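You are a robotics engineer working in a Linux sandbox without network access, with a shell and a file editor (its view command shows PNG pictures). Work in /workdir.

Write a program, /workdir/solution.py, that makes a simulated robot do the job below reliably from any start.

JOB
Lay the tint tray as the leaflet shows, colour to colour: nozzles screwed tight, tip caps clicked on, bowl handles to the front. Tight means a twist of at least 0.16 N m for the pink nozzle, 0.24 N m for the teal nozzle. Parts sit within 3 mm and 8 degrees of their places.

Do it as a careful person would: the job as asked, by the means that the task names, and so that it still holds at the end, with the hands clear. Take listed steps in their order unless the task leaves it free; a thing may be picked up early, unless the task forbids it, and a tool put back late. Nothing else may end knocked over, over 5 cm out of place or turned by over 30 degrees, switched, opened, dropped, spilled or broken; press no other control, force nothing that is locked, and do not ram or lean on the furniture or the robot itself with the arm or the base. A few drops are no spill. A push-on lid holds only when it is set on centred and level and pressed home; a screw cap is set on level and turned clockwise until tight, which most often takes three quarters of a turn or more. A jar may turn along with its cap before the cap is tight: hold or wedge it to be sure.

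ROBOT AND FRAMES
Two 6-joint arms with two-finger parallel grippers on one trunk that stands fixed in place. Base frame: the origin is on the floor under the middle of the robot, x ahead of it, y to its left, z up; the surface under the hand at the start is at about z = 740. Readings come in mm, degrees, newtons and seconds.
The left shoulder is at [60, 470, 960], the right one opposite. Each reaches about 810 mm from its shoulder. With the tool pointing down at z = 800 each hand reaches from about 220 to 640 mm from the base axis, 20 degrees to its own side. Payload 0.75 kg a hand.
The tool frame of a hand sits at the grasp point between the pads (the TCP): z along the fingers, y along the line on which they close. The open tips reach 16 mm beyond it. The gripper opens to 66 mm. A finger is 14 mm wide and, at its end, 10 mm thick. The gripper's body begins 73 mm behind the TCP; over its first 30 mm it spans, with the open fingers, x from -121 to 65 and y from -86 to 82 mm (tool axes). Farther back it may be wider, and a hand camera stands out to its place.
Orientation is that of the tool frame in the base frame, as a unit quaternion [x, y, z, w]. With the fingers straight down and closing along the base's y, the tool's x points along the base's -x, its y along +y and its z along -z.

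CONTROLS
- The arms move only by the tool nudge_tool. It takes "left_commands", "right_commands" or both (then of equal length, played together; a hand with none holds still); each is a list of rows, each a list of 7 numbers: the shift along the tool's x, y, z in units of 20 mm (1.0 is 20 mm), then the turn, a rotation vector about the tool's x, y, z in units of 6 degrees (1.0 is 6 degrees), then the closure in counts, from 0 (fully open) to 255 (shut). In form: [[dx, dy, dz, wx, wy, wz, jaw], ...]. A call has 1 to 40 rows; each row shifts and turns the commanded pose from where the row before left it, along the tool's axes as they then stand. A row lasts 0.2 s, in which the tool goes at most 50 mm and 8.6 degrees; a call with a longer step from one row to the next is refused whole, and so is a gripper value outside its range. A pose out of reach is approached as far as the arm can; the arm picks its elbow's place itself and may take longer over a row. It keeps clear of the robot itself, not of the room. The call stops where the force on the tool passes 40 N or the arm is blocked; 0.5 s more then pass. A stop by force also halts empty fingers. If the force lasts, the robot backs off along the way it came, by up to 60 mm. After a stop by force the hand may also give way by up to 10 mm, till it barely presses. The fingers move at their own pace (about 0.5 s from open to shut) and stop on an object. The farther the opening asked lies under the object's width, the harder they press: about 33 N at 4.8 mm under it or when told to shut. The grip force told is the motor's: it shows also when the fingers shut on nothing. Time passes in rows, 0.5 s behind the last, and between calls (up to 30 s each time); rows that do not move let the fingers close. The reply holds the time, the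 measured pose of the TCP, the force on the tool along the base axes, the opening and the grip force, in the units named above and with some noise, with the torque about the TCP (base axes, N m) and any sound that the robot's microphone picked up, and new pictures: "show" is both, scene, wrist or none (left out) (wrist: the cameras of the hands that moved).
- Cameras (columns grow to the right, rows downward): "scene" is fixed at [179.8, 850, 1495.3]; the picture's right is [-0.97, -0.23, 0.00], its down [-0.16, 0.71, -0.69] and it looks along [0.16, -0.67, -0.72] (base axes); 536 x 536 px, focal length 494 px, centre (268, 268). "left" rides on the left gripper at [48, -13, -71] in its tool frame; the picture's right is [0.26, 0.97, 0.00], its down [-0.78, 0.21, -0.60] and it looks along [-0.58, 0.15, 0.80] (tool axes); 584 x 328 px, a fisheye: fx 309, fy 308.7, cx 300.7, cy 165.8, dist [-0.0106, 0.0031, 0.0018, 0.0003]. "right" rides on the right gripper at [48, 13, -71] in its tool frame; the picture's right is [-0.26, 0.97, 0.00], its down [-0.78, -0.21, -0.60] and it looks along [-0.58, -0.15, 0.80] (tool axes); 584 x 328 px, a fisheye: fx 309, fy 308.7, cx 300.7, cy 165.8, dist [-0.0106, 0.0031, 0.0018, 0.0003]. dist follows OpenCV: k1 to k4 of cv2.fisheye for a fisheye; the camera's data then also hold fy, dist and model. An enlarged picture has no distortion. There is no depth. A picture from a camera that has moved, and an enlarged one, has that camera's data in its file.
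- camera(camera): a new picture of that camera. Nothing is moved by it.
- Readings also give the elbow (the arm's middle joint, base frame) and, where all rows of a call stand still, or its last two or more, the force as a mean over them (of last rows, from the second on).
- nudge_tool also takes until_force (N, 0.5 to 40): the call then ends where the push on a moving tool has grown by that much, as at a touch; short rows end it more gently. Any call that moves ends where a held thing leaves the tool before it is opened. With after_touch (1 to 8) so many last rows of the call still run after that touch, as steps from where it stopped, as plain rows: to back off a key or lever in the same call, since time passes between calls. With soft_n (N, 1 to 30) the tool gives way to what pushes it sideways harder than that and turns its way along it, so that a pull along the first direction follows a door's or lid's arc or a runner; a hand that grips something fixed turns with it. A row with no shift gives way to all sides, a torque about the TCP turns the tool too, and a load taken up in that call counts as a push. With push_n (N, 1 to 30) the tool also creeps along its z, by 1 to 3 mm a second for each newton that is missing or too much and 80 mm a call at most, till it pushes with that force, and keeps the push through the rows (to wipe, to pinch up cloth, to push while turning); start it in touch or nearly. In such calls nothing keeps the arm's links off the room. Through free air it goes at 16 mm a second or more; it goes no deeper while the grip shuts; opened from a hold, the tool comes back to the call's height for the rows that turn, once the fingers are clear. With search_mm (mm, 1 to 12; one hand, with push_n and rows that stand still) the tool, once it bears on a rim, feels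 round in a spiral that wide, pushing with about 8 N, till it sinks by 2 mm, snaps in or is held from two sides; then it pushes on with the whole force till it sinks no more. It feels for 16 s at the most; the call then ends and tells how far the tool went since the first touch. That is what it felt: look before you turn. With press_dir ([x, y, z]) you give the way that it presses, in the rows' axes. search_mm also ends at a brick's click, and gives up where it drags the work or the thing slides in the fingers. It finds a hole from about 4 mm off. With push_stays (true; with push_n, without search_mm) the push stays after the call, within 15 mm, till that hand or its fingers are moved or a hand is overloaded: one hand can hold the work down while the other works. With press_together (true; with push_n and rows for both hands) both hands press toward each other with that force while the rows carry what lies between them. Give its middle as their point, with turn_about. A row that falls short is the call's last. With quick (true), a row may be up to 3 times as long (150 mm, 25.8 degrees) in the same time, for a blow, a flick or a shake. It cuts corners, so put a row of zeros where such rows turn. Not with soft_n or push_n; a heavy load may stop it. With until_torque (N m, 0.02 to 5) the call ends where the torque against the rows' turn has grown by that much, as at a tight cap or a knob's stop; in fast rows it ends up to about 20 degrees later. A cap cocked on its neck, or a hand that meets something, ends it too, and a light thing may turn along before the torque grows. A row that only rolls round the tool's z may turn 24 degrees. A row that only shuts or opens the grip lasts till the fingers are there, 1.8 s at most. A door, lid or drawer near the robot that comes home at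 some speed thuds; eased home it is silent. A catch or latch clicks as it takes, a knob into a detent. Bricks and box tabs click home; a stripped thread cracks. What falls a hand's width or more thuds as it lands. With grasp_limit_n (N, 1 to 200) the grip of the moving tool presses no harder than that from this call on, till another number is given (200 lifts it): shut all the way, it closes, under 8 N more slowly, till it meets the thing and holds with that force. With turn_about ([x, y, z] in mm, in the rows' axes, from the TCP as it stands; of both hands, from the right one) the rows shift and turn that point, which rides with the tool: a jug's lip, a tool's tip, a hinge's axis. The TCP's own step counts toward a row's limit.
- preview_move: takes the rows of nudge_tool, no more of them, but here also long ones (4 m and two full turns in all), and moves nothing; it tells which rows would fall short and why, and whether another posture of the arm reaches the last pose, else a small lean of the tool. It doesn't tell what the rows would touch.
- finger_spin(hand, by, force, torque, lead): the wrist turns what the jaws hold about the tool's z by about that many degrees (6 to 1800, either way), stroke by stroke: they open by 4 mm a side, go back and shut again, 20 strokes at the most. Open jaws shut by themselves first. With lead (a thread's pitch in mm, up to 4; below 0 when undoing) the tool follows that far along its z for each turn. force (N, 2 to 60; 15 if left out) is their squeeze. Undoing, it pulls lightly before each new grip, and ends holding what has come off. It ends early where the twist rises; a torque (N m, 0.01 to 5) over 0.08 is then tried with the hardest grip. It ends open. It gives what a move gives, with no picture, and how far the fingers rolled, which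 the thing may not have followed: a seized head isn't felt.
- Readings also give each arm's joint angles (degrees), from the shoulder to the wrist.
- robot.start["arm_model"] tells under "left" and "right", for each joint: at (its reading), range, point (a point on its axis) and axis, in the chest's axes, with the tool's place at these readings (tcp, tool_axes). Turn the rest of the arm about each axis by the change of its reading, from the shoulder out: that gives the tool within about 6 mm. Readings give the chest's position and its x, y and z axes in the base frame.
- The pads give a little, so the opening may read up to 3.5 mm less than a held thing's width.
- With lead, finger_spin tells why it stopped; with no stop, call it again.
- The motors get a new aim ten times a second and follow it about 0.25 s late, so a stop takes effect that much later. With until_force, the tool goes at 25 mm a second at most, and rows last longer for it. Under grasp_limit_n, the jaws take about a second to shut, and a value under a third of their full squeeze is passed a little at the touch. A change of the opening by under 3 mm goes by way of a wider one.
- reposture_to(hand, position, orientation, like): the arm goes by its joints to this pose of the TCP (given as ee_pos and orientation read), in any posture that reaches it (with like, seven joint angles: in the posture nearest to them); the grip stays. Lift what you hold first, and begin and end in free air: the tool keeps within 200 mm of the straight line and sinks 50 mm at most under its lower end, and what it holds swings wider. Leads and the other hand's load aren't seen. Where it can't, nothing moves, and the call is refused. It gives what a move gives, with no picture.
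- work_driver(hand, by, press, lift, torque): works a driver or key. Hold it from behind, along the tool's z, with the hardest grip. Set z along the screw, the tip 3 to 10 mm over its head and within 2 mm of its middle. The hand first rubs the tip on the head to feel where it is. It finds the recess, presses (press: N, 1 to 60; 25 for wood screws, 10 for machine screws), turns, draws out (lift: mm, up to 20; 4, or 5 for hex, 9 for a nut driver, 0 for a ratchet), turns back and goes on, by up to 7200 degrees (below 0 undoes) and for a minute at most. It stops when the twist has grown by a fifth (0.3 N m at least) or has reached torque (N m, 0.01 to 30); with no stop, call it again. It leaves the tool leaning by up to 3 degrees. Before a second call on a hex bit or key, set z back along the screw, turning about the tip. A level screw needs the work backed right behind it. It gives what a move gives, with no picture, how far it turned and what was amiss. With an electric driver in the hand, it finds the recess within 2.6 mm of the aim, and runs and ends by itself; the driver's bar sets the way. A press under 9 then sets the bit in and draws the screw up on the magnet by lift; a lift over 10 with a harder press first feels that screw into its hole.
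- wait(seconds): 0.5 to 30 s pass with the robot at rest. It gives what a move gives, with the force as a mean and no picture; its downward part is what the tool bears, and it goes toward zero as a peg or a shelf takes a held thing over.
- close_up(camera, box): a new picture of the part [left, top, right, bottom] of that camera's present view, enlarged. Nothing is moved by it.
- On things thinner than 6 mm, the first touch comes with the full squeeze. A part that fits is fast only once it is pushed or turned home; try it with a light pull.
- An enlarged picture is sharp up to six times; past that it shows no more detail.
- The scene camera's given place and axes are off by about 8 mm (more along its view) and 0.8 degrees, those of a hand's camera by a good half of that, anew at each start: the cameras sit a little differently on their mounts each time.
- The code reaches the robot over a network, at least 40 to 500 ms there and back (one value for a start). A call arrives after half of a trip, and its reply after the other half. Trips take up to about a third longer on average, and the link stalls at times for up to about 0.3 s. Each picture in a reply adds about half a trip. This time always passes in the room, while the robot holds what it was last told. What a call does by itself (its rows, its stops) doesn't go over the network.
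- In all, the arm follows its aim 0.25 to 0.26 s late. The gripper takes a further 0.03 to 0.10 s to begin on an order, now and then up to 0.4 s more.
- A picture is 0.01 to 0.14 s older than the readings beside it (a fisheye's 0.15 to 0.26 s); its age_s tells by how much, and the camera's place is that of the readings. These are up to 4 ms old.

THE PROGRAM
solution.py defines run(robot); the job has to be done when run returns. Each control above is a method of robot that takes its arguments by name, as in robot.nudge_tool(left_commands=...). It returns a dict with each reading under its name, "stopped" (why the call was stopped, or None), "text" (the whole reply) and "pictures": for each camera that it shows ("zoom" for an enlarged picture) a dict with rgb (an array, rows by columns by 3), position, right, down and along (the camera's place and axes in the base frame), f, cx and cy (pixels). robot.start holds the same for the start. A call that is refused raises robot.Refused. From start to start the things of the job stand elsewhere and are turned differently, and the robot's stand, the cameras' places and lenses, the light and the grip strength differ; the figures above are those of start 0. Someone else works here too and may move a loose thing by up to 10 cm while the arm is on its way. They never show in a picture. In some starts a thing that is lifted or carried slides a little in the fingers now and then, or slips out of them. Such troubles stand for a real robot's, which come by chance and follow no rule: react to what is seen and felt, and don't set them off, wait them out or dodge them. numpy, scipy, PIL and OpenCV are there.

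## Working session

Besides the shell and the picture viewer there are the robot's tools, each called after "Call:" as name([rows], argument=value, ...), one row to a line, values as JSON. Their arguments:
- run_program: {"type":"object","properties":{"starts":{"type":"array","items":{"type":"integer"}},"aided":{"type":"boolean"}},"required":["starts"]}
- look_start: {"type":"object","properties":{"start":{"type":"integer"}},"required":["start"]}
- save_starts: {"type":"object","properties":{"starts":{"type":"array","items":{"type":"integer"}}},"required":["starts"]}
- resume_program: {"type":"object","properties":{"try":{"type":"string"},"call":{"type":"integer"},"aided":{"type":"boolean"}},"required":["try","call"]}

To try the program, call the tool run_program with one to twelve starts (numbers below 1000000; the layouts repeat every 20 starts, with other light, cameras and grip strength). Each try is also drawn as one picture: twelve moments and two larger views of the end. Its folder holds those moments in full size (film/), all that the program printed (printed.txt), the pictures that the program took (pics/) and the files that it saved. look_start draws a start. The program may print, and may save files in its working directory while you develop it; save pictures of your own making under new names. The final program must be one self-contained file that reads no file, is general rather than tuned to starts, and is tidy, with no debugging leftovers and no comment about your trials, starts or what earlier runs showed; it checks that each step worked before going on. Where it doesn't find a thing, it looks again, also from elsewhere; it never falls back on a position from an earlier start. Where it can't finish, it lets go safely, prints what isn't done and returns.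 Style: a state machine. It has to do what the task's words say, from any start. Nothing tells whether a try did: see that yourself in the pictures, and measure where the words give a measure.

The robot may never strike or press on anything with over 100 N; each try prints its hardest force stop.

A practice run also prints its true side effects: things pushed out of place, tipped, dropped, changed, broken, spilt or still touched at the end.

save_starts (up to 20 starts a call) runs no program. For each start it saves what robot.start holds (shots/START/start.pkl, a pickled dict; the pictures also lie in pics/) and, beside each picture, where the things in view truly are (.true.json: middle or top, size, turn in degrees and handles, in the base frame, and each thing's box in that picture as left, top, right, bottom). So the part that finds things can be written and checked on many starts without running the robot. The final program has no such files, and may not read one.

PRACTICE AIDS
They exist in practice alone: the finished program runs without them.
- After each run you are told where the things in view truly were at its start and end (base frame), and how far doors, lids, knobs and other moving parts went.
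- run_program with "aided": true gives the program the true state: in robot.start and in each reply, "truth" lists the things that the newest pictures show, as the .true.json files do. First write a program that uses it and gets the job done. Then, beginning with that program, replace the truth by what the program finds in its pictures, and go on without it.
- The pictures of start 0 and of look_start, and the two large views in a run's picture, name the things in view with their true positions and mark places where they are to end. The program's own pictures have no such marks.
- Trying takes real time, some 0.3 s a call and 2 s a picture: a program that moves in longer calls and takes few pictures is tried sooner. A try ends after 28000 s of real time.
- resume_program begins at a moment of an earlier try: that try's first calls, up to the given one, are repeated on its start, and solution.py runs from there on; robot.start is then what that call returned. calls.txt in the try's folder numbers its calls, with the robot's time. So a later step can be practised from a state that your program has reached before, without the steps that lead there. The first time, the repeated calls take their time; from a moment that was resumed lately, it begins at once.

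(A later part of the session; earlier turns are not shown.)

```bash
cd /workdir; cat src/a_geom.py src/b_view.py
```

```text
"""Lays the tint tray: bottles, nozzles, tip caps, tubes, brushes and bowls, in the leaflet's order.

Units are mm, degrees and newtons; poses are 4 x 4 matrices in the base frame.
"""
import contextlib
import functools
import itertools

import cv2
import numpy as np
from scipy.ndimage import gaussian_filter1d
from scipy.optimize import least_squares
from scipy.spatial import ConvexHull, cKDTree
from scipy.spatial.distance import cdist
from scipy.spatial.transform import Rotation

# ---------------------------------------------------------------- geometry

UP = np.array([0.0, 0.0, 1.0])


def norm(v):
    return float(np.linalg.norm(v))


def unit(v):
    return np.asarray(v, float) / max(norm(v), 1e-9)


def wrap(angle):
    return (angle + 180.0) % 360.0 - 180.0


def angle_between(a, b):
    return float(np.degrees(np.arccos(np.clip(unit(a) @ unit(b), -1.0, 1.0))))


def frame(rotation=None, place=(0, 0, 0)):
    pose = np.eye(4)
    if rotation is not None:
        pose[:3, :3] = rotation
    pose[:3, 3] = place
    return pose


def shift(x=0.0, y=0.0, z=0.0):
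    return frame(None, (x, y, z))


def turn(x=0.0, y=0.0, z=0.0):
    """The pose of a turn, given as a rotation vector."""
    return frame(cv2.Rodrigues(np.radians([float(x), float(y), float(z)]))[0])


def turn_of(pose):
    return np.degrees(Rotation.from_matrix(pose[:3, :3]).as_rotvec())


def invert(pose):
    return frame(pose[:3, :3].T, -pose[:3, :3].T @ pose[:3, 3])


def carry(pose, points):
    return np.asarray(points, float) @ pose[:3, :3].T + pose[:3, 3]


def step(x):
    """The pose of three shifts and three turns."""
    return shift(*x[:3]) @ turn(*x[3:6])


def step_of(pose):
    return np.r_[pose[:3, 3], turn_of(pose)]


def blend(a, b, t):
    return a @ step(step_of(invert(a) @ b) * t)


def heading(v):
    return float(np.degrees(np.arctan2(v[1], v[0])))


def squared_up(rotation):
    u, _, vt = np.linalg.svd(rotation)
    return u @ vt


# ---------------------------------------------------------------- the arms' kinematics

SHOULDER = {"left": np.array([60.0, 470.0, 960.0]), "right": np.array([60.0, -470.0, 960.0])}
UPPER_ARM = np.array([59.55, 0.0, 300.0])
FOREARM = 300.0
HAND = 199.7
JOINT_LOW = np.array([-150.0, -95.0, 20.0, -160.0, 12.0, -168.0])
JOINT_HIGH = np.array([150.0, 68.0, 160.0, 160.0, 120.0, 168.0])


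def _about_z(angle):
    c, s = np.cos(np.radians(angle)), np.sin(np.radians(angle))
    return np.array([[c, -s, 0.0], [s, c, 0.0], [0.0, 0.0, 1.0]])


def _about_y(angle):
    c, s = np.cos(np.radians(angle)), np.sin(np.radians(angle))
    return np.array([[c, 0.0, s], [0.0, 1.0, 0.0], [-s, 0.0, c]])


def links(side, q):
    """The elbow, the wrist and the tool's pose at the joint angles q."""
    waist = _about_z(q[0])
    elbow = SHOULDER[side] + waist @ _about_y(q[1]) @ UPPER_ARM
    forearm = waist @ _about_y(q[1] + q[2])
    wrist = elbow + FOREARM * forearm[:, 2]
    tool = forearm @ _about_z(-q[3]) @ _about_y(q[4]) @ _about_z(-q[5])
    return elbow, wrist, frame(tool, wrist + HAND * tool[:, 2])


def forward(side, q):
    return links(side, q)[2]


def backward(side, pose):
    """The joint angles, elbow up, that give this pose of the tool; None beyond the arm's reach."""
    w = pose[:3, 3] - HAND * pose[:3, 2] - SHOULDER[side]
    upper = norm(UPPER_ARM)
    crook = np.arctan2(UPPER_ARM[0], UPPER_ARM[2])
    cosine = (w @ w - upper ** 2 - FOREARM ** 2) / (2 * upper * FOREARM)
    if abs(cosine) > 1:
        return None
    bend = np.arccos(cosine)
    lean = np.arctan2(np.hypot(w[0], w[1]), w[2]) - np.arctan2(FOREARM * np.sin(bend), upper + FOREARM * cosine)
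    q0, q1, q2 = np.degrees([np.arctan2(w[1], w[0]), lean - crook, bend + crook])
    m = (_about_z(q0) @ _about_y(q1 + q2)).T @ pose[:3, :3]
    hand = [-np.arctan2(m[1, 2], m[0, 2]), np.arccos(np.clip(m[2, 2], -1, 1)), -np.arctan2(m[2, 1], -m[2, 0])]
    return np.r_[q0, q1, q2, np.degrees(hand)]


def posture(side, pose):
    """As backward, but only well inside the joints' ranges and away from singular postures."""
    q = backward(side, pose)
    return q if q is not None and (q > JOINT_LOW).all() and (q < JOINT_HIGH).all() else None


def jacobian(side, q):
    """The tool's shift (mm) and turn (degrees), in base axes, for one degree of each joint."""
    pose = forward(side, q)
    columns = []
    for change in np.eye(6) * 0.01:
        moved = forward(side, q + change)
        spin = moved[:3, :3] @ pose[:3, :3].T
        columns.append(np.r_[moved[:3, 3] - pose[:3, 3], np.degrees([spin[2, 1], spin[0, 2], spin[1, 0]])] / 0.01)
    return np.array(columns).T


def pointing(place, yaw, lean=0.0):
    """The tool pointing down, leaning by `lean` toward the heading `yaw`, its camera behind."""
    return shift(*place) @ turn(z=yaw) @ turn(y=180.0 - lean)


# ---------------------------------------------------------------- pictures and outlines

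PINK, TEAL, DARK, PLAIN = 1, -1, 2, 0


def camera_pose(picture):
    axes = np.c_[picture["right"], picture["down"], picture["along"]]
    return frame(squared_up(axes), picture["position"])


class View:
    """A picture and the pose of the camera that took it."""

    def __init__(self, picture, pose=None):
        self.given = camera_pose(picture)
        self.pose = self.given if pose is None else pose
        self.focal = np.array([picture["f"], picture.get("fy", picture["f"])], float)
        self.centre = np.array([picture["cx"], picture["cy"]], float)
        self.dist = picture["dist"] if picture.get("model") == "fisheye" else None
        self.doubt, self.side = 0.7, None
        self.rgb = picture["rgb"]
        self.size = np.array(self.rgb.shape[1::-1], float)
        colour = self.rgb.astype(np.float32)
        self.redness = colour[..., 0] - colour[..., 1]
        self.whiteness = np.ascontiguousarray(colour.min(axis=2))
        hue = self.redness / (np.maximum(colour[..., 0], colour[..., 1]) + 12.0)
        self.tint = np.clip((hue - 0.17) / 0.08, 0, 1) - np.clip((-hue - 0.30) / 0.12, 0, 1)

    def pixels(self, local):
        """The pixels of points that are given in the camera's own axes."""
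        if self.dist is None:
            return self.centre + self.focal * local[..., :2] / np.maximum(local[..., 2:], 1e-3)
        radius = np.hypot(local[..., 0], local[..., 1]) + 1e-9
        angle = np.arctan2(radius, local[..., 2])
        bent = angle * np.polyval(np.r_[self.dist[::-1], 1.0], angle ** 2)
        return self.centre + self.focal * local[..., :2] * (bent / radius)[..., None]

    def project(self, points):
        return self.pixels(carry(invert(self.pose), points))

    def on_level(self, pixels, height):
        """The points at this height that an undistorted picture shows at these pixels."""
        flat = (np.atleast_2d(pixels) - self.centre) / self.focal
        rays = np.c_[flat, np.ones(len(flat))] @ self.pose[:3, :3].T
        return self.pose[:3, 3] + rays * ((height - self.pose[2, 3]) / np.minimum(rays[:, 2], -1e-3))[:, None]

    def inside(self, pixels, margin=3.0):
        return ((pixels > margin) & (pixels < self.size - margin)).all(axis=-1)

    def scale_at(self, point):
        """Pixels to the mm at this point."""
        return self.focal[0] / max(norm(point - self.pose[:3, 3]), 40.0)

    def box_around(self, points, span):
        """The part of the picture that shows these points, at least `span` wide where they are."""
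        pixels = np.clip(self.project(points), 0, self.size)
        low, high = pixels.min(axis=0), pixels.max(axis=0)
        half = np.minimum(max((high - low).max() + 16, span * self.scale_at(np.mean(points, axis=0))), self.size) / 2
        middle = np.clip((low + high) / 2, half, self.size - half)
        return [int(v) for v in np.r_[middle - half, middle + half]]


def sample(image, pixels):
    grid = (pixels - 0.5).astype(np.float32)
    return cv2.remap(image, grid[..., 0], grid[..., 1], cv2.INTER_LINEAR, borderMode=cv2.BORDER_REPLICATE)


def depth_inside(polygon, pixels):
    """How far the pixels lie inside a convex polygon; below zero outside."""
    edge = np.roll(polygon, -1, axis=0) - polygon
    normal = np.c_[edge[:, 1], -edge[:, 0]] / (np.linalg.norm(edge, axis=1)[:, None] + 1e-9)
    return ((polygon * normal).sum(axis=1) - pixels @ normal.T).min(axis=1)


class Patch:
    """A convex piece of a thing as one view shows it, with the rims of its bore, if it has one."""

    def __init__(self, view, pose, piece, slack):
        self.piece, self.colour, self.slack = piece, piece.colour, slack
        self.to_piece = invert(pose)
        eye = carry(self.to_piece, view.pose[:3, 3])
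        self.front = piece.faces[piece.faces @ np.r_[eye, 1.0] > 0]
        self.loops = [self._loop(view, invert(view.pose) @ pose, points) for points in [piece.points] + piece.bore]
        self.low, self.high = self.loops[0][1].min(axis=0), self.loops[0][1].max(axis=0)

    @staticmethod
    def _loop(view, to_camera, points):
        pixels = view.pixels(carry(to_camera, points))
        order = cv2.convexHull(pixels.astype(np.float32), returnPoints=False).ravel()
        return points[order], pixels[order]

    def covers(self, pixels, margin):
        """Which pixels it fills, or misses by less than the margin."""
        filled = ((pixels > self.low - margin) & (pixels < self.high + margin)).all(axis=1)
        if filled.any():
            filled &= depth_inside(self.loops[0][1], pixels) > -margin
            if len(self.loops) > 1:
                filled &= ~np.all([depth_inside(rim, pixels) > margin for _, rim in self.loops[1:]], axis=0)
        return filled

    def behind(self, points):
        """Which of these points of the room it cannot hide, since it lies behind them."""
        return (carry(self.to_piece, points) @ self.front[:, :3].T + self.front[:, 3] > -0.3).any(axis=1)

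    def hides(self, points, pixels):
        hidden = self.covers(pixels, self.slack)
        if len(self.loops) > 1:
            hidden &= depth_inside(self.loops[-1][1], pixels) < self.slack
        return hidden & ~self.behind(points) if hidden.any() else hidden

    def border(self, spacing):
        """Points along the outline: in the thing's frame, as pixels, and their outward normals."""
        found = []
        for k, (points, pixels) in enumerate(self.loops):
            edge = np.roll(pixels, -1, axis=0) - pixels
            length = np.linalg.norm(edge, axis=1) + 1e-9
            run = np.r_[0.0, np.cumsum(length)]
            count = int(np.clip(run[-1] / spacing, 16, 160))
            at = (np.arange(count) + 0.5) * run[-1] / count
            i = np.searchsorted(run, at) - 1
            t = ((at - run[i]) / length[i])[:, None]
            spot = pixels[i] + edge[i] * t
            normal = np.c_[edge[i, 1], -edge[i, 0]] / length[i, None] * (-1 if k else 1)
            keep = np.ones(count, bool)
            for m, (_, rim) in enumerate(self.loops):
                if k and m and m != k:
                    keep &= depth_inside(rim, spot) > 1.0
            point = points[i] * (1 - t) + np.roll(points, -1, axis=0)[i] * t
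            found.append((point[keep], spot[keep], normal[keep]))
        return [np.concatenate(column) for column in zip(*found)]


def patches(view, pose, pieces, slack=0.0):
    """The pieces that lie in front of the camera and in its picture."""
    ahead = invert(view.pose)[2] @ pose
    found = [Patch(view, pose, piece, slack) for piece in pieces if (piece.points @ ahead[:3] + ahead[3]).max() > 30]
    return [patch for patch in found if (patch.high > 0).all() and (patch.low < view.size).all()]


def outline(view, pose, pieces, others=(), spacing=6.0):
    """The visible colour borders of a thing: its points, their pixels, their normals and colours."""
    own = patches(view, pose, pieces)
    found = [(np.zeros((0, 3)), np.zeros((0, 2)), np.zeros((0, 2)), np.zeros(0))]
    for patch in own:
        point, spot, normal = patch.border(spacing)
        colour, place = np.full(len(point), patch.colour), carry(pose, point)
        rest = [other for other in own if other is not patch]
        if patch.colour == PLAIN:
            for other in rest:
                if other.colour in (PINK, TEAL):
                    joint = other.piece.distance(point) < 0.2
                    colour[joint & other.covers(spot + 2.0 * normal, -1.0) & other.behind(place)] = other.colour
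            normal = -normal
        elif patch.colour != DARK and not patch.piece.bore:
            inward = patch.piece.points.mean(axis=0) - point
            place = carry(pose, point + 1.2 * inward / np.linalg.norm(inward, axis=1)[:, None])
        keep = view.inside(spot) & (colour != PLAIN)
        for other in rest + list(others):
            if not keep.any():
                break
            if other.colour == patch.colour != PLAIN:
                keep &= ~other.covers(spot + 2.0 * normal, other.slack + 0.5)
            keep &= ~other.hides(place, spot - 2.0 * normal)
        found.append((point[keep], spot[keep], normal[keep], colour[keep]))
    return [np.concatenate(column) for column in zip(*found)]


def find_edges(view, spot, normal, colour, reach):
    """How far along each normal the picture's colour border lies, and whether there is one."""
    offsets = np.arange(-reach - 3.0, reach + 4.0)
    pixels = spot[:, None] + normal[:, None] * offsets[None, :, None]
    dark = (colour == DARK)[:, None]
    profile = np.where(dark, -sample(view.whiteness, pixels), sample(view.redness, pixels) * colour[:, None])
    fall = -gaussian_filter1d(profile, 1.0, axis=1, order=1)[:, 2:-2]
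    inner, outer, offsets = profile[:, 1:-5], profile[:, 5:-1], offsets[2:-2]
    peak = (fall[:, 1:-1] >= fall[:, :-2]) & (fall[:, 1:-1] > fall[:, 2:])
    peak &= np.where(dark, inner > 0.9 * outer, (inner > 12) & (outer < 0.55 * inner + 2))
    merit = np.where(peak, np.minimum(fall[:, 1:-1], 15) * np.exp(-0.5 * (offsets[1:-1] / (0.8 * reach)) ** 2), 0)
    k, rows = merit.argmax(axis=1) + 1, np.arange(len(spot))
    before, top, after = fall[rows, k - 1], fall[rows, k], fall[rows, k + 1]
    offset = offsets[k] + 0.5 * (before - after) / np.minimum(before - 2 * top + after, -1e-6)
    return offset, (merit.max(axis=1) > 2) & view.inside(spot + normal * offset[:, None])


class Fit:
    """A thing's pose, fitted to its outline in one or more views.

    `spread` is how far each of the pose's three shifts and three turns, in the axes of `about`,
    is expected to be off; a zero holds it fast. Each view may be off by its own `doubt` besides.
    """

    def __init__(self, views, pieces, pose, spread, about=None, others=None, reaches=(12, 8, 5, 3, 3)):
        self.views, self.pieces = views, pieces
        self.others = others or [()] * len(views)
        self.about = pose if about is None else about
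        self.rest = invert(self.about) @ pose
        doubts = [view.doubt if len(views) > 1 else 0.0 for view in views]
        self.prior = 1.0 / np.maximum(np.r_[spread, np.repeat(doubts, 3)], 1e-4) ** 2
        self.x = np.zeros(len(self.prior))
        self.information = np.zeros((len(self.x), len(self.x)))
        self.found, self.expected = np.zeros(len(views), int), np.zeros(len(views), int)
        for reach in reaches:
            self._round(reach)
        self.pose = self.about @ step(self.x[:6]) @ self.rest
        self.count = int(self.found.sum())
        self.support = self.count / max(self.expected.sum(), 1)

    def seen_in(self, k, change=0.0):
        """The pose as view k alone has it."""
        return self.about @ step(self.x[:6] + np.r_[self.x[6 + 3 * k:9 + 3 * k], 0, 0, 0] + change) @ self.rest

    def doubt_at(self, point):
        """How unsure the place of this point of the thing is."""
        slope = np.c_[np.eye(3), np.radians(np.cross(np.eye(3), carry(self.rest, point)).T)]
        return float(np.sqrt(np.trace(slope @ np.linalg.inv(self.information + np.diag(self.prior))[:6, :6] @ slope.T)))

    def _round(self, reach):
        error, slope, source = np.zeros(0), np.zeros((0, len(self.x))), np.zeros(0, int)
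        for k, (view, others) in enumerate(zip(self.views, self.others)):
            point, spot, normal, colour = outline(view, self.seen_in(k), self.pieces, others)
            self.expected[k] = len(point)
            if len(point):
                offset, good = find_edges(view, spot, normal, colour, reach)
                here, *near = [(view.project(carry(self.seen_in(k, change), point[good])) * normal[good]).sum(axis=1)
                               for change in np.r_[np.zeros((1, 6)), np.eye(6) * 0.01]]
                rows = np.zeros((good.sum(), len(self.x)))
                rows[:, :6] = (np.array(near) - here).T / 0.01
                rows[:, 6 + 3 * k:9 + 3 * k] = rows[:, :3]
                error, slope, source = np.r_[error, -offset[good]], np.r_[slope, rows], np.r_[source, [k] * len(rows)]
        scale, change = max(0.7, reach / 4.0), np.zeros(len(self.x))
        for _ in range(4):
            weight = 0.25 / (scale ** 2 + (error + slope @ change) ** 2)
            self.information = slope.T @ (slope * weight[:, None])
            change = -np.linalg.solve(self.information + np.diag(self.prior), slope.T @ (weight * error) + self.prior * self.x)
        self.x = self.x + change
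        self.found = np.bincount(source[np.abs(error + slope @ change) < 1.6].astype(int), minlength=len(self.views))


def match_roughly(view, pose, pieces, reach):
    """The pose that slides, turns and scales a thing's outline onto its colours in the picture."""
    point, spot, normal, colour = outline(view, pose, pieces, spacing=12.0)
    if len(point) < 12:
        return pose
    tint = np.pad(cv2.GaussianBlur(view.tint, (0, 0), 2), 1)
    across, down = (grid.ravel() for grid in np.meshgrid(*[np.arange(-reach, reach + 1, 3)] * 2))

    def tint_at(pixels):
        rows = np.clip(pixels[:, 1:] + down + 1, 0, tint.shape[0] - 1).astype(int)
        return tint[rows, np.clip(pixels[:, :1] + across + 1, 0, tint.shape[1] - 1).astype(int)]

    best, target, middle = -1.0, spot, spot.mean(axis=0)
    for roll in (-6, -3, 0, 3, 6):
        for size in (0.94, 1.0, 1.06):
            moved = middle + (spot - middle) @ turn(z=roll)[:2, :2].T * size
            merit = (colour[:, None] * (tint_at(moved - 3 * normal) - tint_at(moved + 4 * normal))).mean(axis=0)
            k = merit.argmax()
            if merit[k] > best:
                best, target = merit[k], moved + [across[k], down[k]]

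    def placed(x):
        return view.pose @ step(x) @ invert(view.pose) @ pose

    def misses(x):
        return np.r_[(view.project(carry(placed(x), point)) - target).ravel() / 10, x[:3] / 6, x[3:] / 4]

    return placed(least_squares(misses, np.zeros(6)).x)
```

```bash
cd /workdir; cat src/c_shapes.py src/d_parts.py
```

```text
# ---------------------------------------------------------------- shapes

TABLE = 740.0
FLOOR = 7.2
FINGERTIP = 16.5


def ring(radius, z, x=0.0, y=0.0, across=None):
    angle = np.arange(32) * 2 * np.pi / 32
    return np.c_[x + radius * np.cos(angle), y + (across or radius) * np.sin(angle), np.full(32, z)]


def oblong(xs, ys, z):
    return np.array([[xs[0], ys[0], z], [xs[1], ys[0], z], [xs[1], ys[1], z], [xs[0], ys[1], z]], float)


def dotted(line, spacing):
    """Points at most `spacing` apart along a line through the given points."""
    run = np.r_[0.0, np.cumsum(np.linalg.norm(np.diff(line, axis=0), axis=1) + 1e-9)]
    at = np.linspace(0, run[-1], int(run[-1] / spacing) + 2)
    return np.stack([np.interp(at, run, column) for column in line.T], axis=1)


class Piece:
    """A convex piece of one colour, spanned by a stack of sections; `bore` holds the rims of a hole through it."""

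    def __init__(self, colour, *sections, bore=()):
        self.colour, self.sections, self.bore = colour, sections, list(bore)
        self.points = np.concatenate(sections)
        self.faces = self._faces()

    def skin(self, spacing):
        """Points all over its walls."""
        loops = [self.sections[0]]
        for low, high in zip(self.sections, self.sections[1:]):
            count = int(np.linalg.norm(high - low, axis=1).max() / spacing) + 1
            loops += [low + (high - low) * (i + 1) / count for i in range(count)]
        return np.concatenate([dotted(np.r_[loop, loop[:1]], spacing)[1:] for loop in loops])

    def distance(self, points):
        return (points @ self.faces[:, :3].T + self.faces[:, 3]).max(axis=1)

    def _faces(self):
        """The planes of a plain solid round it: normals and offsets."""
        middle = self.points.mean(axis=0)
        few = np.concatenate([section[::max(1, len(section) // 8)] for section in self.sections])
        normals = np.unique(ConvexHull(few - middle).equations[:, :3].round(2), axis=0)
        return np.c_[normals, -(self.points @ normals.T).max(axis=0)]


def turned(colour, *profile):
    return Piece(colour, *[ring(radius, z) for radius, z in profile])


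def block(colour, xs, ys, zs):
    return Piece(colour, oblong(xs, ys, zs[0]), oblong(xs, ys, zs[1]))


def bottle_shape(colour):
    return [turned(PLAIN, (20.5, 0), (22, 2), (22, 66)), turned(colour, (22.1, 66), (22.1, 87)),
            turned(PLAIN, (22.1, 87), (11.5, 100)), turned(PLAIN, (11.5, 100), (11.5, 114)),
            turned(DARK, (8.45, 113.9), (8.45, 114))]


def nozzle_shape(colour):
    return [turned(colour, (15.45, 0), (15.45, 16.9), (14.7, 17.9)), turned(colour, (11, 17.9), (5.9, 31)),
            turned(colour, (5.9, 31), (5.65, 38)), turned(PLAIN, (2.8, 38), (2.8, 46), (1.3, 50))]


def cap_shape(colour):
    return [turned(colour, (6.05, 0), (6.05, 17), (5.2, 18))]


def tube_shape(colour):
    def section(z):
        t = (z - 24) / 96
        return ring(12.2 - 10.7 * t, z, across=12.2 + 6.6 * t)

    return [turned(PLAIN, (8, 0), (9, 1), (9, 20)), Piece(PLAIN, ring(9, 20), section(24), section(38)),
            Piece(colour, section(38), section(111)), Piece(PLAIN, section(111), section(120))]


def brush_shape(colour):
    def section(half, z):
        return oblong((-3, 3), (-half, half), z)

    return [turned(colour, (1, 0), (3.35, 12), (3.35, 107)), Piece(colour, section(3.9, 107), section(7.8, 133.7)),
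            Piece(colour, section(7.8, 133.7), section(19.7, 150.8), section(19.7, 164.3)),
            block(PLAIN, (-2, 2), (-19, 19), (164.3, 190))]


def bowl_shape(colour):
    return [turned(colour, (35.5, 0), (35.5, 13)), turned(colour, (35.5, 13), (45.6, 27), (50.5, 40), (53.9, 51.6)),
            block(colour, (53, 81.2), (-11.2, 11.2), (44.4, 51))]


def rest_shape():
    return [block(PLAIN, (-45, 45), (y - 5, y + 5), (0, 10)) for y in (-40, 40)] + [block(PLAIN, (-6, 6), (-35, 35), (0, 4))]


def hand_shape(side, gap):
    pieces = []
    for way in (-1, 1):
        levels = [((-22, 20), 7, 28, -70), ((-31, 28), 6, 29, -42), ((-24, 18), 4, 24, -22), ((-1.5, 9), 0, 3, FINGERTIP)]
        pieces.append(Piece(PLAIN, *[oblong(xs, way * (gap / 2 + np.array([inner, outer])), z) for xs, inner, outer, z in levels]))
    camera = 13 if side == "right" else -13
    return pieces + [block(PLAIN, (-30, 30), (-86, 86), (-100, -68)), block(PLAIN, (-38, 36), (-32, 32), (-220, -100)),
                     block(PLAIN, (30, 66), (camera - 14, camera + 14), (-89, -62)),
                     Piece(PLAIN, oblong((-66, -38), (-26, 26), -137), oblong((-121, -38), (-26, 26), -112),
                           oblong((-109, -100), (-26, 26), -88))]


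#                     x, y of the pink one, outer radius, bore, mouth, height
SOCKETS = {"bottle": (62.0, 36.0, 26.9, 23.0, 24.8, 32.2),
           "tube": (66.0, 92.0, 13.4, 9.55, 11.55, 25.3),
           "brush": (60.0, 140.0, 8.9, 4.05, 6.0, 52.0),
           "bowl": (-38.0, 80.0, 41.1, 37.1, 38.85, 18.2)}


def tray_shape():
    pieces = []
    for x, y, outer, bore, mouth, top in SOCKETS.values():
        for colour in (PINK, TEAL):
            rims = [ring(radius, z, x, y * colour) for radius, z in ((bore, FLOOR), (bore, top - 3), (mouth, top))]
            pieces.append(Piece(colour, ring(outer, FLOOR, x, y * colour), ring(outer, top, x, y * colour), bore=rims))
    return pieces


TRAY_RIM = ([block(PLAIN, (x - 3, x + 3), (-165, 165), (0, 15)) for x in (-97, 97)]
            + [block(PLAIN, (-100, 100), (y - 3, y + 3), (0, 15)) for y in (-162, 162)])
NOZZLE_SEAT = 100.0
CAP_SEAT = 38.0


# ---------------------------------------------------------------- the parts and the ways to hold them

ALL_ROUND = tuple(range(0, 360, 15))
EITHER_WAY = (0, 180)


class Grip:
    """A way to hold a part: the tool's pose in the part's frame, to be turned about its axis by one of `angles`."""

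    def __init__(self, pose, width, angles, cost):
        self.pose, self.width, self.angles, self.cost = pose, width, angles, cost


def grips_across(height, past, width, leans, angles=ALL_ROUND, cost=0.0, pad=4.0):
    """Grips across the part's axis at this height, the tips reaching `past` it.

    A lean of 0 is from the top; above 0 the camera is on the side of the part's foot.
    """
    return [Grip(pointing((0, 0, height), 0, lean) @ shift(-pad, 0, past - FINGERTIP), width, angles, cost + min(abs(lean), 90) / 90)
            for lean in leans]


def rim_grips():
    wall = shift(51.0, 0, 42.5)
    return [Grip(wall @ turn(y=tilt) @ pointing((0, 0, 0), yaw, lean) @ shift(-4, 0, -8), 3.0, ALL_ROUND[3:-2], abs(lean) / 60)
            for tilt in (16,) for yaw in (90, -90) for lean in (-15, 0, 15, 30)]


def lying(height, pitch=0.0, at=0.0):
    """The pose of a part on its side, head along x, with the point `at` on its axis `height` over the ground."""
    return shift(z=height) @ turn(y=90 + pitch) @ shift(z=-at)


class Kind:
    """What the pink and the teal part of one kind share.

    `spins` are the turns about its axis that suit its place, `sink` is how deep it goes into or
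    onto that place, and `rests` are the poses in which it stays on level ground.
    """

    def __init__(self, name, shape, grips, spins, sink, rests):
        self.name, self.shape, self.grips, self.spins, self.sink, self.rests = name, shape, grips, spins, sink, rests
        self.force = 25.0


UPRIGHT = np.eye(4)
SIDELONG = (55, 65, 75, 90, 105, 120, 135, -60, -75, -90, -105, -120, -135)
ASKEW = (0, 15, 165, 180, 195, 345)
BOTTLE = Kind("bottle", bottle_shape, grips_across(72, 11, 44, (-15, 0, 15, 30, 45) + SIDELONG), ALL_ROUND, 25,
              [UPRIGHT, lying(22, at=60)])
NOZZLE = Kind("nozzle", nozzle_shape,
              grips_across(10.5, 8, 31, (-15, 0, 15, 30), pad=2.5) + grips_across(11.5, 6, 31, (40, 50), cost=0.3)
              + grips_across(9, 7, 31, SIDELONG, cost=0.6),
              ALL_ROUND, 14, [UPRIGHT, lying(15.5, at=15), lying(15.5, 23, at=17)])
CAP = Kind("tip cap", cap_shape,
           grips_across(11, 7, 12, (-15, 0, 15, 30, 40, 50)) + grips_across(10, 3.5, 12, (65, 75, 90, 105, 120, -60, -75, -90, -120), cost=0.6)
           + grips_across(9, 5, 12, (135, 150, 165), cost=0.6),
           ALL_ROUND, 12, [UPRIGHT, lying(6, at=9), shift(z=18) @ turn(x=180)])
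TUBE = Kind("tube", tube_shape,
            grips_across(52, 7, 28, SIDELONG, EITHER_WAY, 0.1) + grips_across(66, 6, 30, SIDELONG[:4], EITHER_WAY, 0.2)
            + grips_across(45, 3.5, 27, SIDELONG, ASKEW, 0.7) + grips_across(98, 10, 34, (0, 15, 30, 45), EITHER_WAY),
            (90, 270), 18, [lying(10.3, 5, at=60)])
BRUSH = Kind("brush", brush_shape,
             grips_across(96, 6.5, 6.7, SIDELONG) + grips_across(96, 1.8, 6.7, (60, 75, 90, -75), EITHER_WAY, 0.8)
             + grips_across(157, 8, 39, (0, 15, 30, 45), EITHER_WAY),
             EITHER_WAY, 45, [lying(13.5, at=107), lying(3.4, at=107)])
BOWL = Kind("bowl", bowl_shape, rim_grips(), (180,), 11, [UPRIGHT])


class Thing:
    """A thing and where it is believed to be; `grip` is its pose in the frame of the tool that holds it."""

    def __init__(self, name, pieces, kind=None, colour=PLAIN):
        self.name, self.pieces, self.kind, self.colour = name, pieces, kind, colour
        self.skin = np.concatenate([piece.skin(5.0) for piece in pieces])
        self.middle = (self.skin.min(axis=0) + self.skin.max(axis=0)) / 2
        self.pose = None
        self.grip = None
        self.seated = False

    def points(self, pose=None):
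        return carry(self.pose if pose is None else pose, self.skin)

    def centre(self):
        return carry(self.pose, self.middle)
```

```bash
cd /workdir; cat src/e_room.py src/f_plan.py
```

```text
# ---------------------------------------------------------------- the room, and keeping clear of it

OPEN = 66.0
BACK_OFF = 45.0


class Solids:
    """Convex pieces, each grown by its margin, for quick tests against many points."""

    def __init__(self, pieces, margins, pose=np.eye(4)):
        faces = [piece.faces @ invert(pose) - [0, 0, 0, margin] for piece, margin in zip(pieces, margins)]
        self.starts = np.cumsum([0] + [len(some) for some in faces[:-1]])
        self.faces = np.concatenate(faces).astype(np.float32)
        skins = [np.r_[piece.skin(24.0), piece.points[::max(1, len(piece.points) // 16)]] for piece in pieces]
        self.points = carry(pose, np.concatenate(skins))
        self.margins = np.repeat(margins, [len(skin) for skin in skins])

    def distance(self, points):
        if not len(points):
            return 99.0
        return float(np.maximum.reduceat(self.faces[:, :3] @ points.T.astype(np.float32) + self.faces[:, 3:], self.starts).min())


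@functools.lru_cache(maxsize=None)
def hand_solids(side, gap):
    return Solids(hand_shape(side, gap), [0.0, 0.0, 4.0, 4.0, 4.0, 4.0])


UPPER_BALLS = np.array([[0.2, 0.35, 0.5, 0.65, 0.8, 0.92, 1.0], [52, 52, 52, 52, 60, 75, 55]])
FORE_BALLS = np.array([[0.1, 0.17, 0.22, 0.27, 0.32, 0.37, 0.42, 0.48, 0.55, 0.63, 0.72, 0.81, 0.9, 1.0],
                       [44, 30, 26, 26, 26, 26, 26, 29, 31, 35, 37, 38, 38, 38]])
BALL_RADII = np.r_[UPPER_BALLS[1], FORE_BALLS[1]]


def arm_balls(side, q):
    """The tool's pose, and the centres of balls that fill the upper arm and the forearm."""
    elbow, wrist, pose = links(side, q)
    upper = SHOULDER[side] + np.outer(UPPER_BALLS[0], elbow - SHOULDER[side])
    return pose, np.r_[upper, elbow + np.outer(FORE_BALLS[0], wrist - elbow)]


class Room:
    """The furniture, the things on the table and the arms."""

    def __init__(self):
        self.tray = Thing("tray", tray_shape() + TRAY_RIM)
        self.rest = Thing("brush rest", rest_shape())
        self.parts = [Thing("%s %s" % (name, kind.name), kind.shape(colour), kind, colour)
                      for kind in (BOTTLE, NOZZLE, CAP, TUBE, BRUSH, BOWL) for name, colour in (("pink", PINK), ("teal", TEAL))]
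        self.corner = None
        self.arms = []

    def part(self, kind, colour):
        return next(part for part in self.parts if part.kind is kind and part.colour == colour)

    def things(self):
        return [thing for thing in [self.tray, self.rest] + self.parts if thing.pose is not None]

    def base_of(self, part):
        """The thing that carries the part once it is in its place."""
        below = {NOZZLE: BOTTLE, CAP: NOZZLE}.get(part.kind)
        return self.part(below, part.colour) if below else self.tray

    def seat_of(self, part, base=None):
        """The part's pose in its place, but for its spin."""
        base = self.base_of(part).pose if base is None else base
        if part.kind.name in SOCKETS:
            x, y = SOCKETS[part.kind.name][:2]
            return base @ shift(x, y * part.colour, FLOOR)
        return base @ shift(z=NOZZLE_SEAT if part.kind is NOZZLE else CAP_SEAT)

    def move(self, thing, pose):
        """Gives a thing a new believed pose; the parts that sit in or on it go along."""
        for part in self.parts:
            if part.seated and self.base_of(part) is thing:
                self.move(part, pose @ invert(thing.pose) @ part.pose)
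        thing.pose = pose

    def boxes(self):
        """The furniture as boxes: the way into each one's frame, and its half sizes."""
        x, y = self.corner
        reach = max([self.tray.pose[0, 3] + 245] + [thing.points()[:, 0].max() + 10 for thing in self.things() if thing.grip is None])
        spans = [((-300, 172), (-640, 640), (820, 882)), ((x, x + 700), (y, y + 2000), (600, TABLE)),
                 ((x + 85, x + 430), (y - 900, y - 37), (0, 1345)), ((x + 68, x + 430), (y - 900, y - 20), (1295, 1345))]
        boxes = [(shift(*-np.mean(span, axis=1)), np.ptp(span, axis=1) / 2) for span in spans]
        leaflet = shift(reach, y + 700, TABLE) @ turn(y=34) @ shift(50, 0, 165)
        return boxes + [(invert(leaflet), np.array([50, 600, 165])), (invert(self.tray.pose), np.array([100, 165, FLOOR]))]

    def space(self, arm, without=(), alone=False):
        return Space(self, arm, without, alone)


class Space:
    """The room as it stands now, as one arm has to reckon with it."""

    def __init__(self, room, arm, without, alone):
        self.side = arm.side
        self.cloud = np.concatenate([thing.points() for thing in room.things() if thing.grip is None and thing not in without])
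        boxes = room.boxes()
        self.turns = np.concatenate([into[:3, :3] for into, _ in boxes])
        self.shifts = np.concatenate([into[:3, 3] for into, _ in boxes])[:, None]
        self.halves = np.concatenate([half for _, half in boxes])[:, None]
        other = next(one for one in room.arms if one is not arm)
        pose, centres = arm_balls(other.side, other.home if alone else other.q)
        hand = carry(pose, hand_solids(other.side, OPEN).points[::4])
        self.other, self.other_radii = np.r_[centres, hand], np.r_[BALL_RADII, np.full(len(hand), 15.0)] + 28.0

    def off_furniture(self, points):
        beyond = (np.abs(self.turns @ points.T + self.shifts) - self.halves).reshape(-1, 3, len(points))
        return (np.sqrt((np.maximum(beyond, 0) ** 2).sum(axis=1)) + np.minimum(beyond.max(axis=1), 0)).min(axis=0)

    def clearance(self, q, gap, load=None):
        """How far the arm, and the solids `load` in its hand, keep from everything, beyond their margins."""
        pose, centres = arm_balls(self.side, q)
        least, radii, limb = 99.0, BALL_RADII, len(BALL_RADII)
        for solids in [hand_solids(self.side, float(round(gap)))] + ([load] if load else []):
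            points = carry(pose, solids.points)
            centres, radii = np.r_[centres, points], np.r_[radii, solids.margins]
            near = ((self.cloud > points.min(axis=0) - 30) & (self.cloud < points.max(axis=0) + 30)).all(axis=1)
            least = min(least, solids.distance(carry(invert(pose), self.cloud[near])))
        least = min(least, (self.off_furniture(centres) - radii).min())
        if least < 0:
            return least
        low = np.flatnonzero(centres[:limb, 2] < TABLE + 260)
        if len(low):
            least = min(least, (cdist(centres[low], self.cloud[::4]).min(axis=1) - radii[low]).min() - 6.0)
        few = np.r_[0:limb, limb:len(centres):4]
        return min(least, (cdist(centres[few], self.other) - radii[few, None] - self.other_radii).min())


# ---------------------------------------------------------------- planning


def strain(q):
    """How ill a posture suits fine work: a stretched elbow, a straight wrist, a joint near its end."""
    room = np.minimum(q - JOINT_LOW, JOINT_HIGH - q)
    return float((np.maximum(0, 1 - room / [10, 8, 25, 40, 25, 15]) ** 2) @ [1, 1, 1.5, 1, 1.5, 1] + abs(q[3]) / 200)


def opening(grip):
    return min(OPEN, grip.width + 16.0)


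def reach_cost(space, pose, gap, lift):
    """The cost of coming to this pose along the fingers and of leaving it upward; None where that can't be done."""
    postures = [posture(space.side, pose)]
    if postures[0] is None:
        return None
    postures += [posture(space.side, other) for other in (pose @ shift(z=-BACK_OFF), shift(z=lift) @ pose)]
    if any(q is None or np.abs(q - postures[0]).max() > 45 for q in postures):
        return None
    cost = max(strain(q) for q in postures)
    for q, wanted in zip(postures, (8.0, 15.0, 15.0)):
        clear = space.clearance(q, gap)
        if clear < 0:
            return None
        cost += max(0.0, 1 - clear / wanted) ** 2
    return cost


class Station:
    """A pose that a part has or may be given, and the holds that reach it there.

    A hold is (arm, grip, angle); `holds` gives each one's cost and the spin that the part then gets.
    """

    def __init__(self, room, part, pose, spins=(0,), socketed=False, arms=None, grips=None):
        self.pose, self.socketed, self.holds = pose, socketed, {}
        self.lift = (part.kind.sink if socketed else 10.0) + 22.0
        for arm in arms or room.arms:
            space = room.space(arm, without=[part] + ([room.base_of(part)] if part.kind in (NOZZLE, CAP) and socketed else []), alone=True)
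            for grip in grips or part.kind.grips:
                costs = {}
                for angle in {(angle + spin) % 360 for angle in grip.angles for spin in spins}:
                    tool = pose @ turn(z=angle) @ grip.pose
                    cost = reach_cost(space, tool, opening(grip), self.lift)
                    if cost is not None:
                        costs[angle] = cost + (2.0 * tool[2, 1]) ** 2
                for angle in grip.angles:
                    ways = [(costs[(angle + spin) % 360], spin) for spin in spins if (angle + spin) % 360 in costs]
                    if ways:
                        self.holds[arm, grip, angle] = min(ways)


class Leg:
    """One carrying of a part, with one hold, from station to station."""

    def __init__(self, start, end, hold):
        self.start, self.end = start, end
        self.arm, self.grip, self.angle = hold
        cost, self.spin = end.holds[hold]
        self.cost = 1.5 + self.grip.cost + start.holds[hold][0] + cost


def best_leg(start, end, barred=()):
    legs = [Leg(start, end, hold) for hold in start.holds if hold in end.holds and hold not in barred]
    return min(legs, key=lambda leg: leg.cost, default=None)


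def free_spots(room, part, arms):
    """Poses in which the part could be put down for a moment, the handiest for these arms first."""
    tray, found, chosen = room.tray.pose, [], []
    near = cKDTree(np.concatenate([thing.points()[:, :2] for thing in room.things() if thing is not part]))
    rest = part.kind.rests[-1 if part.kind is BRUSH else 0]
    for x, y, yaw in itertools.product(range(-110, 230, 15), range(-330, 460, 15), range(0, 360, 45) if part.kind in (TUBE, BRUSH, BOWL) else (0,)):
        pose = tray @ shift(x, y, FLOOR if abs(x) < 100 and abs(y) < 165 else 0.0) @ turn(z=yaw) @ rest
        points = carry(pose, part.skin[::11])[:, :2]
        gap = near.query(points)[0].min()
        if gap > 8 and (points > room.corner + 25).all():
            far = [norm(points.mean(axis=0) - SHOULDER[arm.side][:2]) for arm in arms]
            found.append((max(np.abs(np.subtract(far, 430)).max(), 60) - 3 * min(gap, 40), pose))
    for _, pose in sorted(found, key=lambda spot: spot[0]):
        middle = carry(pose, part.middle)
        if all(norm(middle - carry(other, part.middle)) > 50 or norm(pose[:3, :3] - other[:3, :3]) > 0.5 for other in chosen):
            chosen.append(pose)
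            yield pose


def plan_carrying(room, part, barred=()):
    """The legs of the cheapest way to bring the part to its place, with regrips where one hold won't do."""
    kind, seat = part.kind, room.seat_of(part)
    here = Station(room, part, part.pose, socketed=part.seated)
    goal = Station(room, part, seat, kind.spins, socketed=True)
    unturned = Station(room, part, seat, ALL_ROUND, socketed=True) if kind in (TUBE, BRUSH) else None

    @functools.lru_cache(maxsize=None)
    def turning(spin):
        return best_leg(Station(room, part, seat @ turn(z=spin), socketed=True), goal)

    def finish(start, barred=()):
        ways = [[best_leg(start, goal, barred)]]
        if unturned and not start.socketed:
            legs = [Leg(start, unturned, hold) for hold in start.holds if hold in unturned.holds and hold not in barred]
            ways += [[leg, turning(leg.spin % 180)] for leg in sorted(legs, key=lambda leg: leg.cost)[:3]]
        return [way for way in ways if all(way)]

    def cost(way):
        return sum(leg.cost for leg in way) + (0 if way[-1].end is goal else 20)

    ways = finish(here, barred)
    if here.holds and goal.holds and not part.seated:
        arms = {min(station.holds, key=station.holds.get)[0] for station in (here, goal)}
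        for count, pose in enumerate(itertools.islice(free_spots(room, part, arms), 48)):
            if ways and min(map(cost, ways)) < 6.0 + count / 2:
                break
            spot = Station(room, part, pose, ALL_ROUND if kind in (BOTTLE, NOZZLE, CAP) else (0,))
            first = best_leg(here, spot, barred)
            if first:
                ways += [[first] + way for way in finish(spot) + [[]]]
    return min(ways, key=cost, default=None)
```

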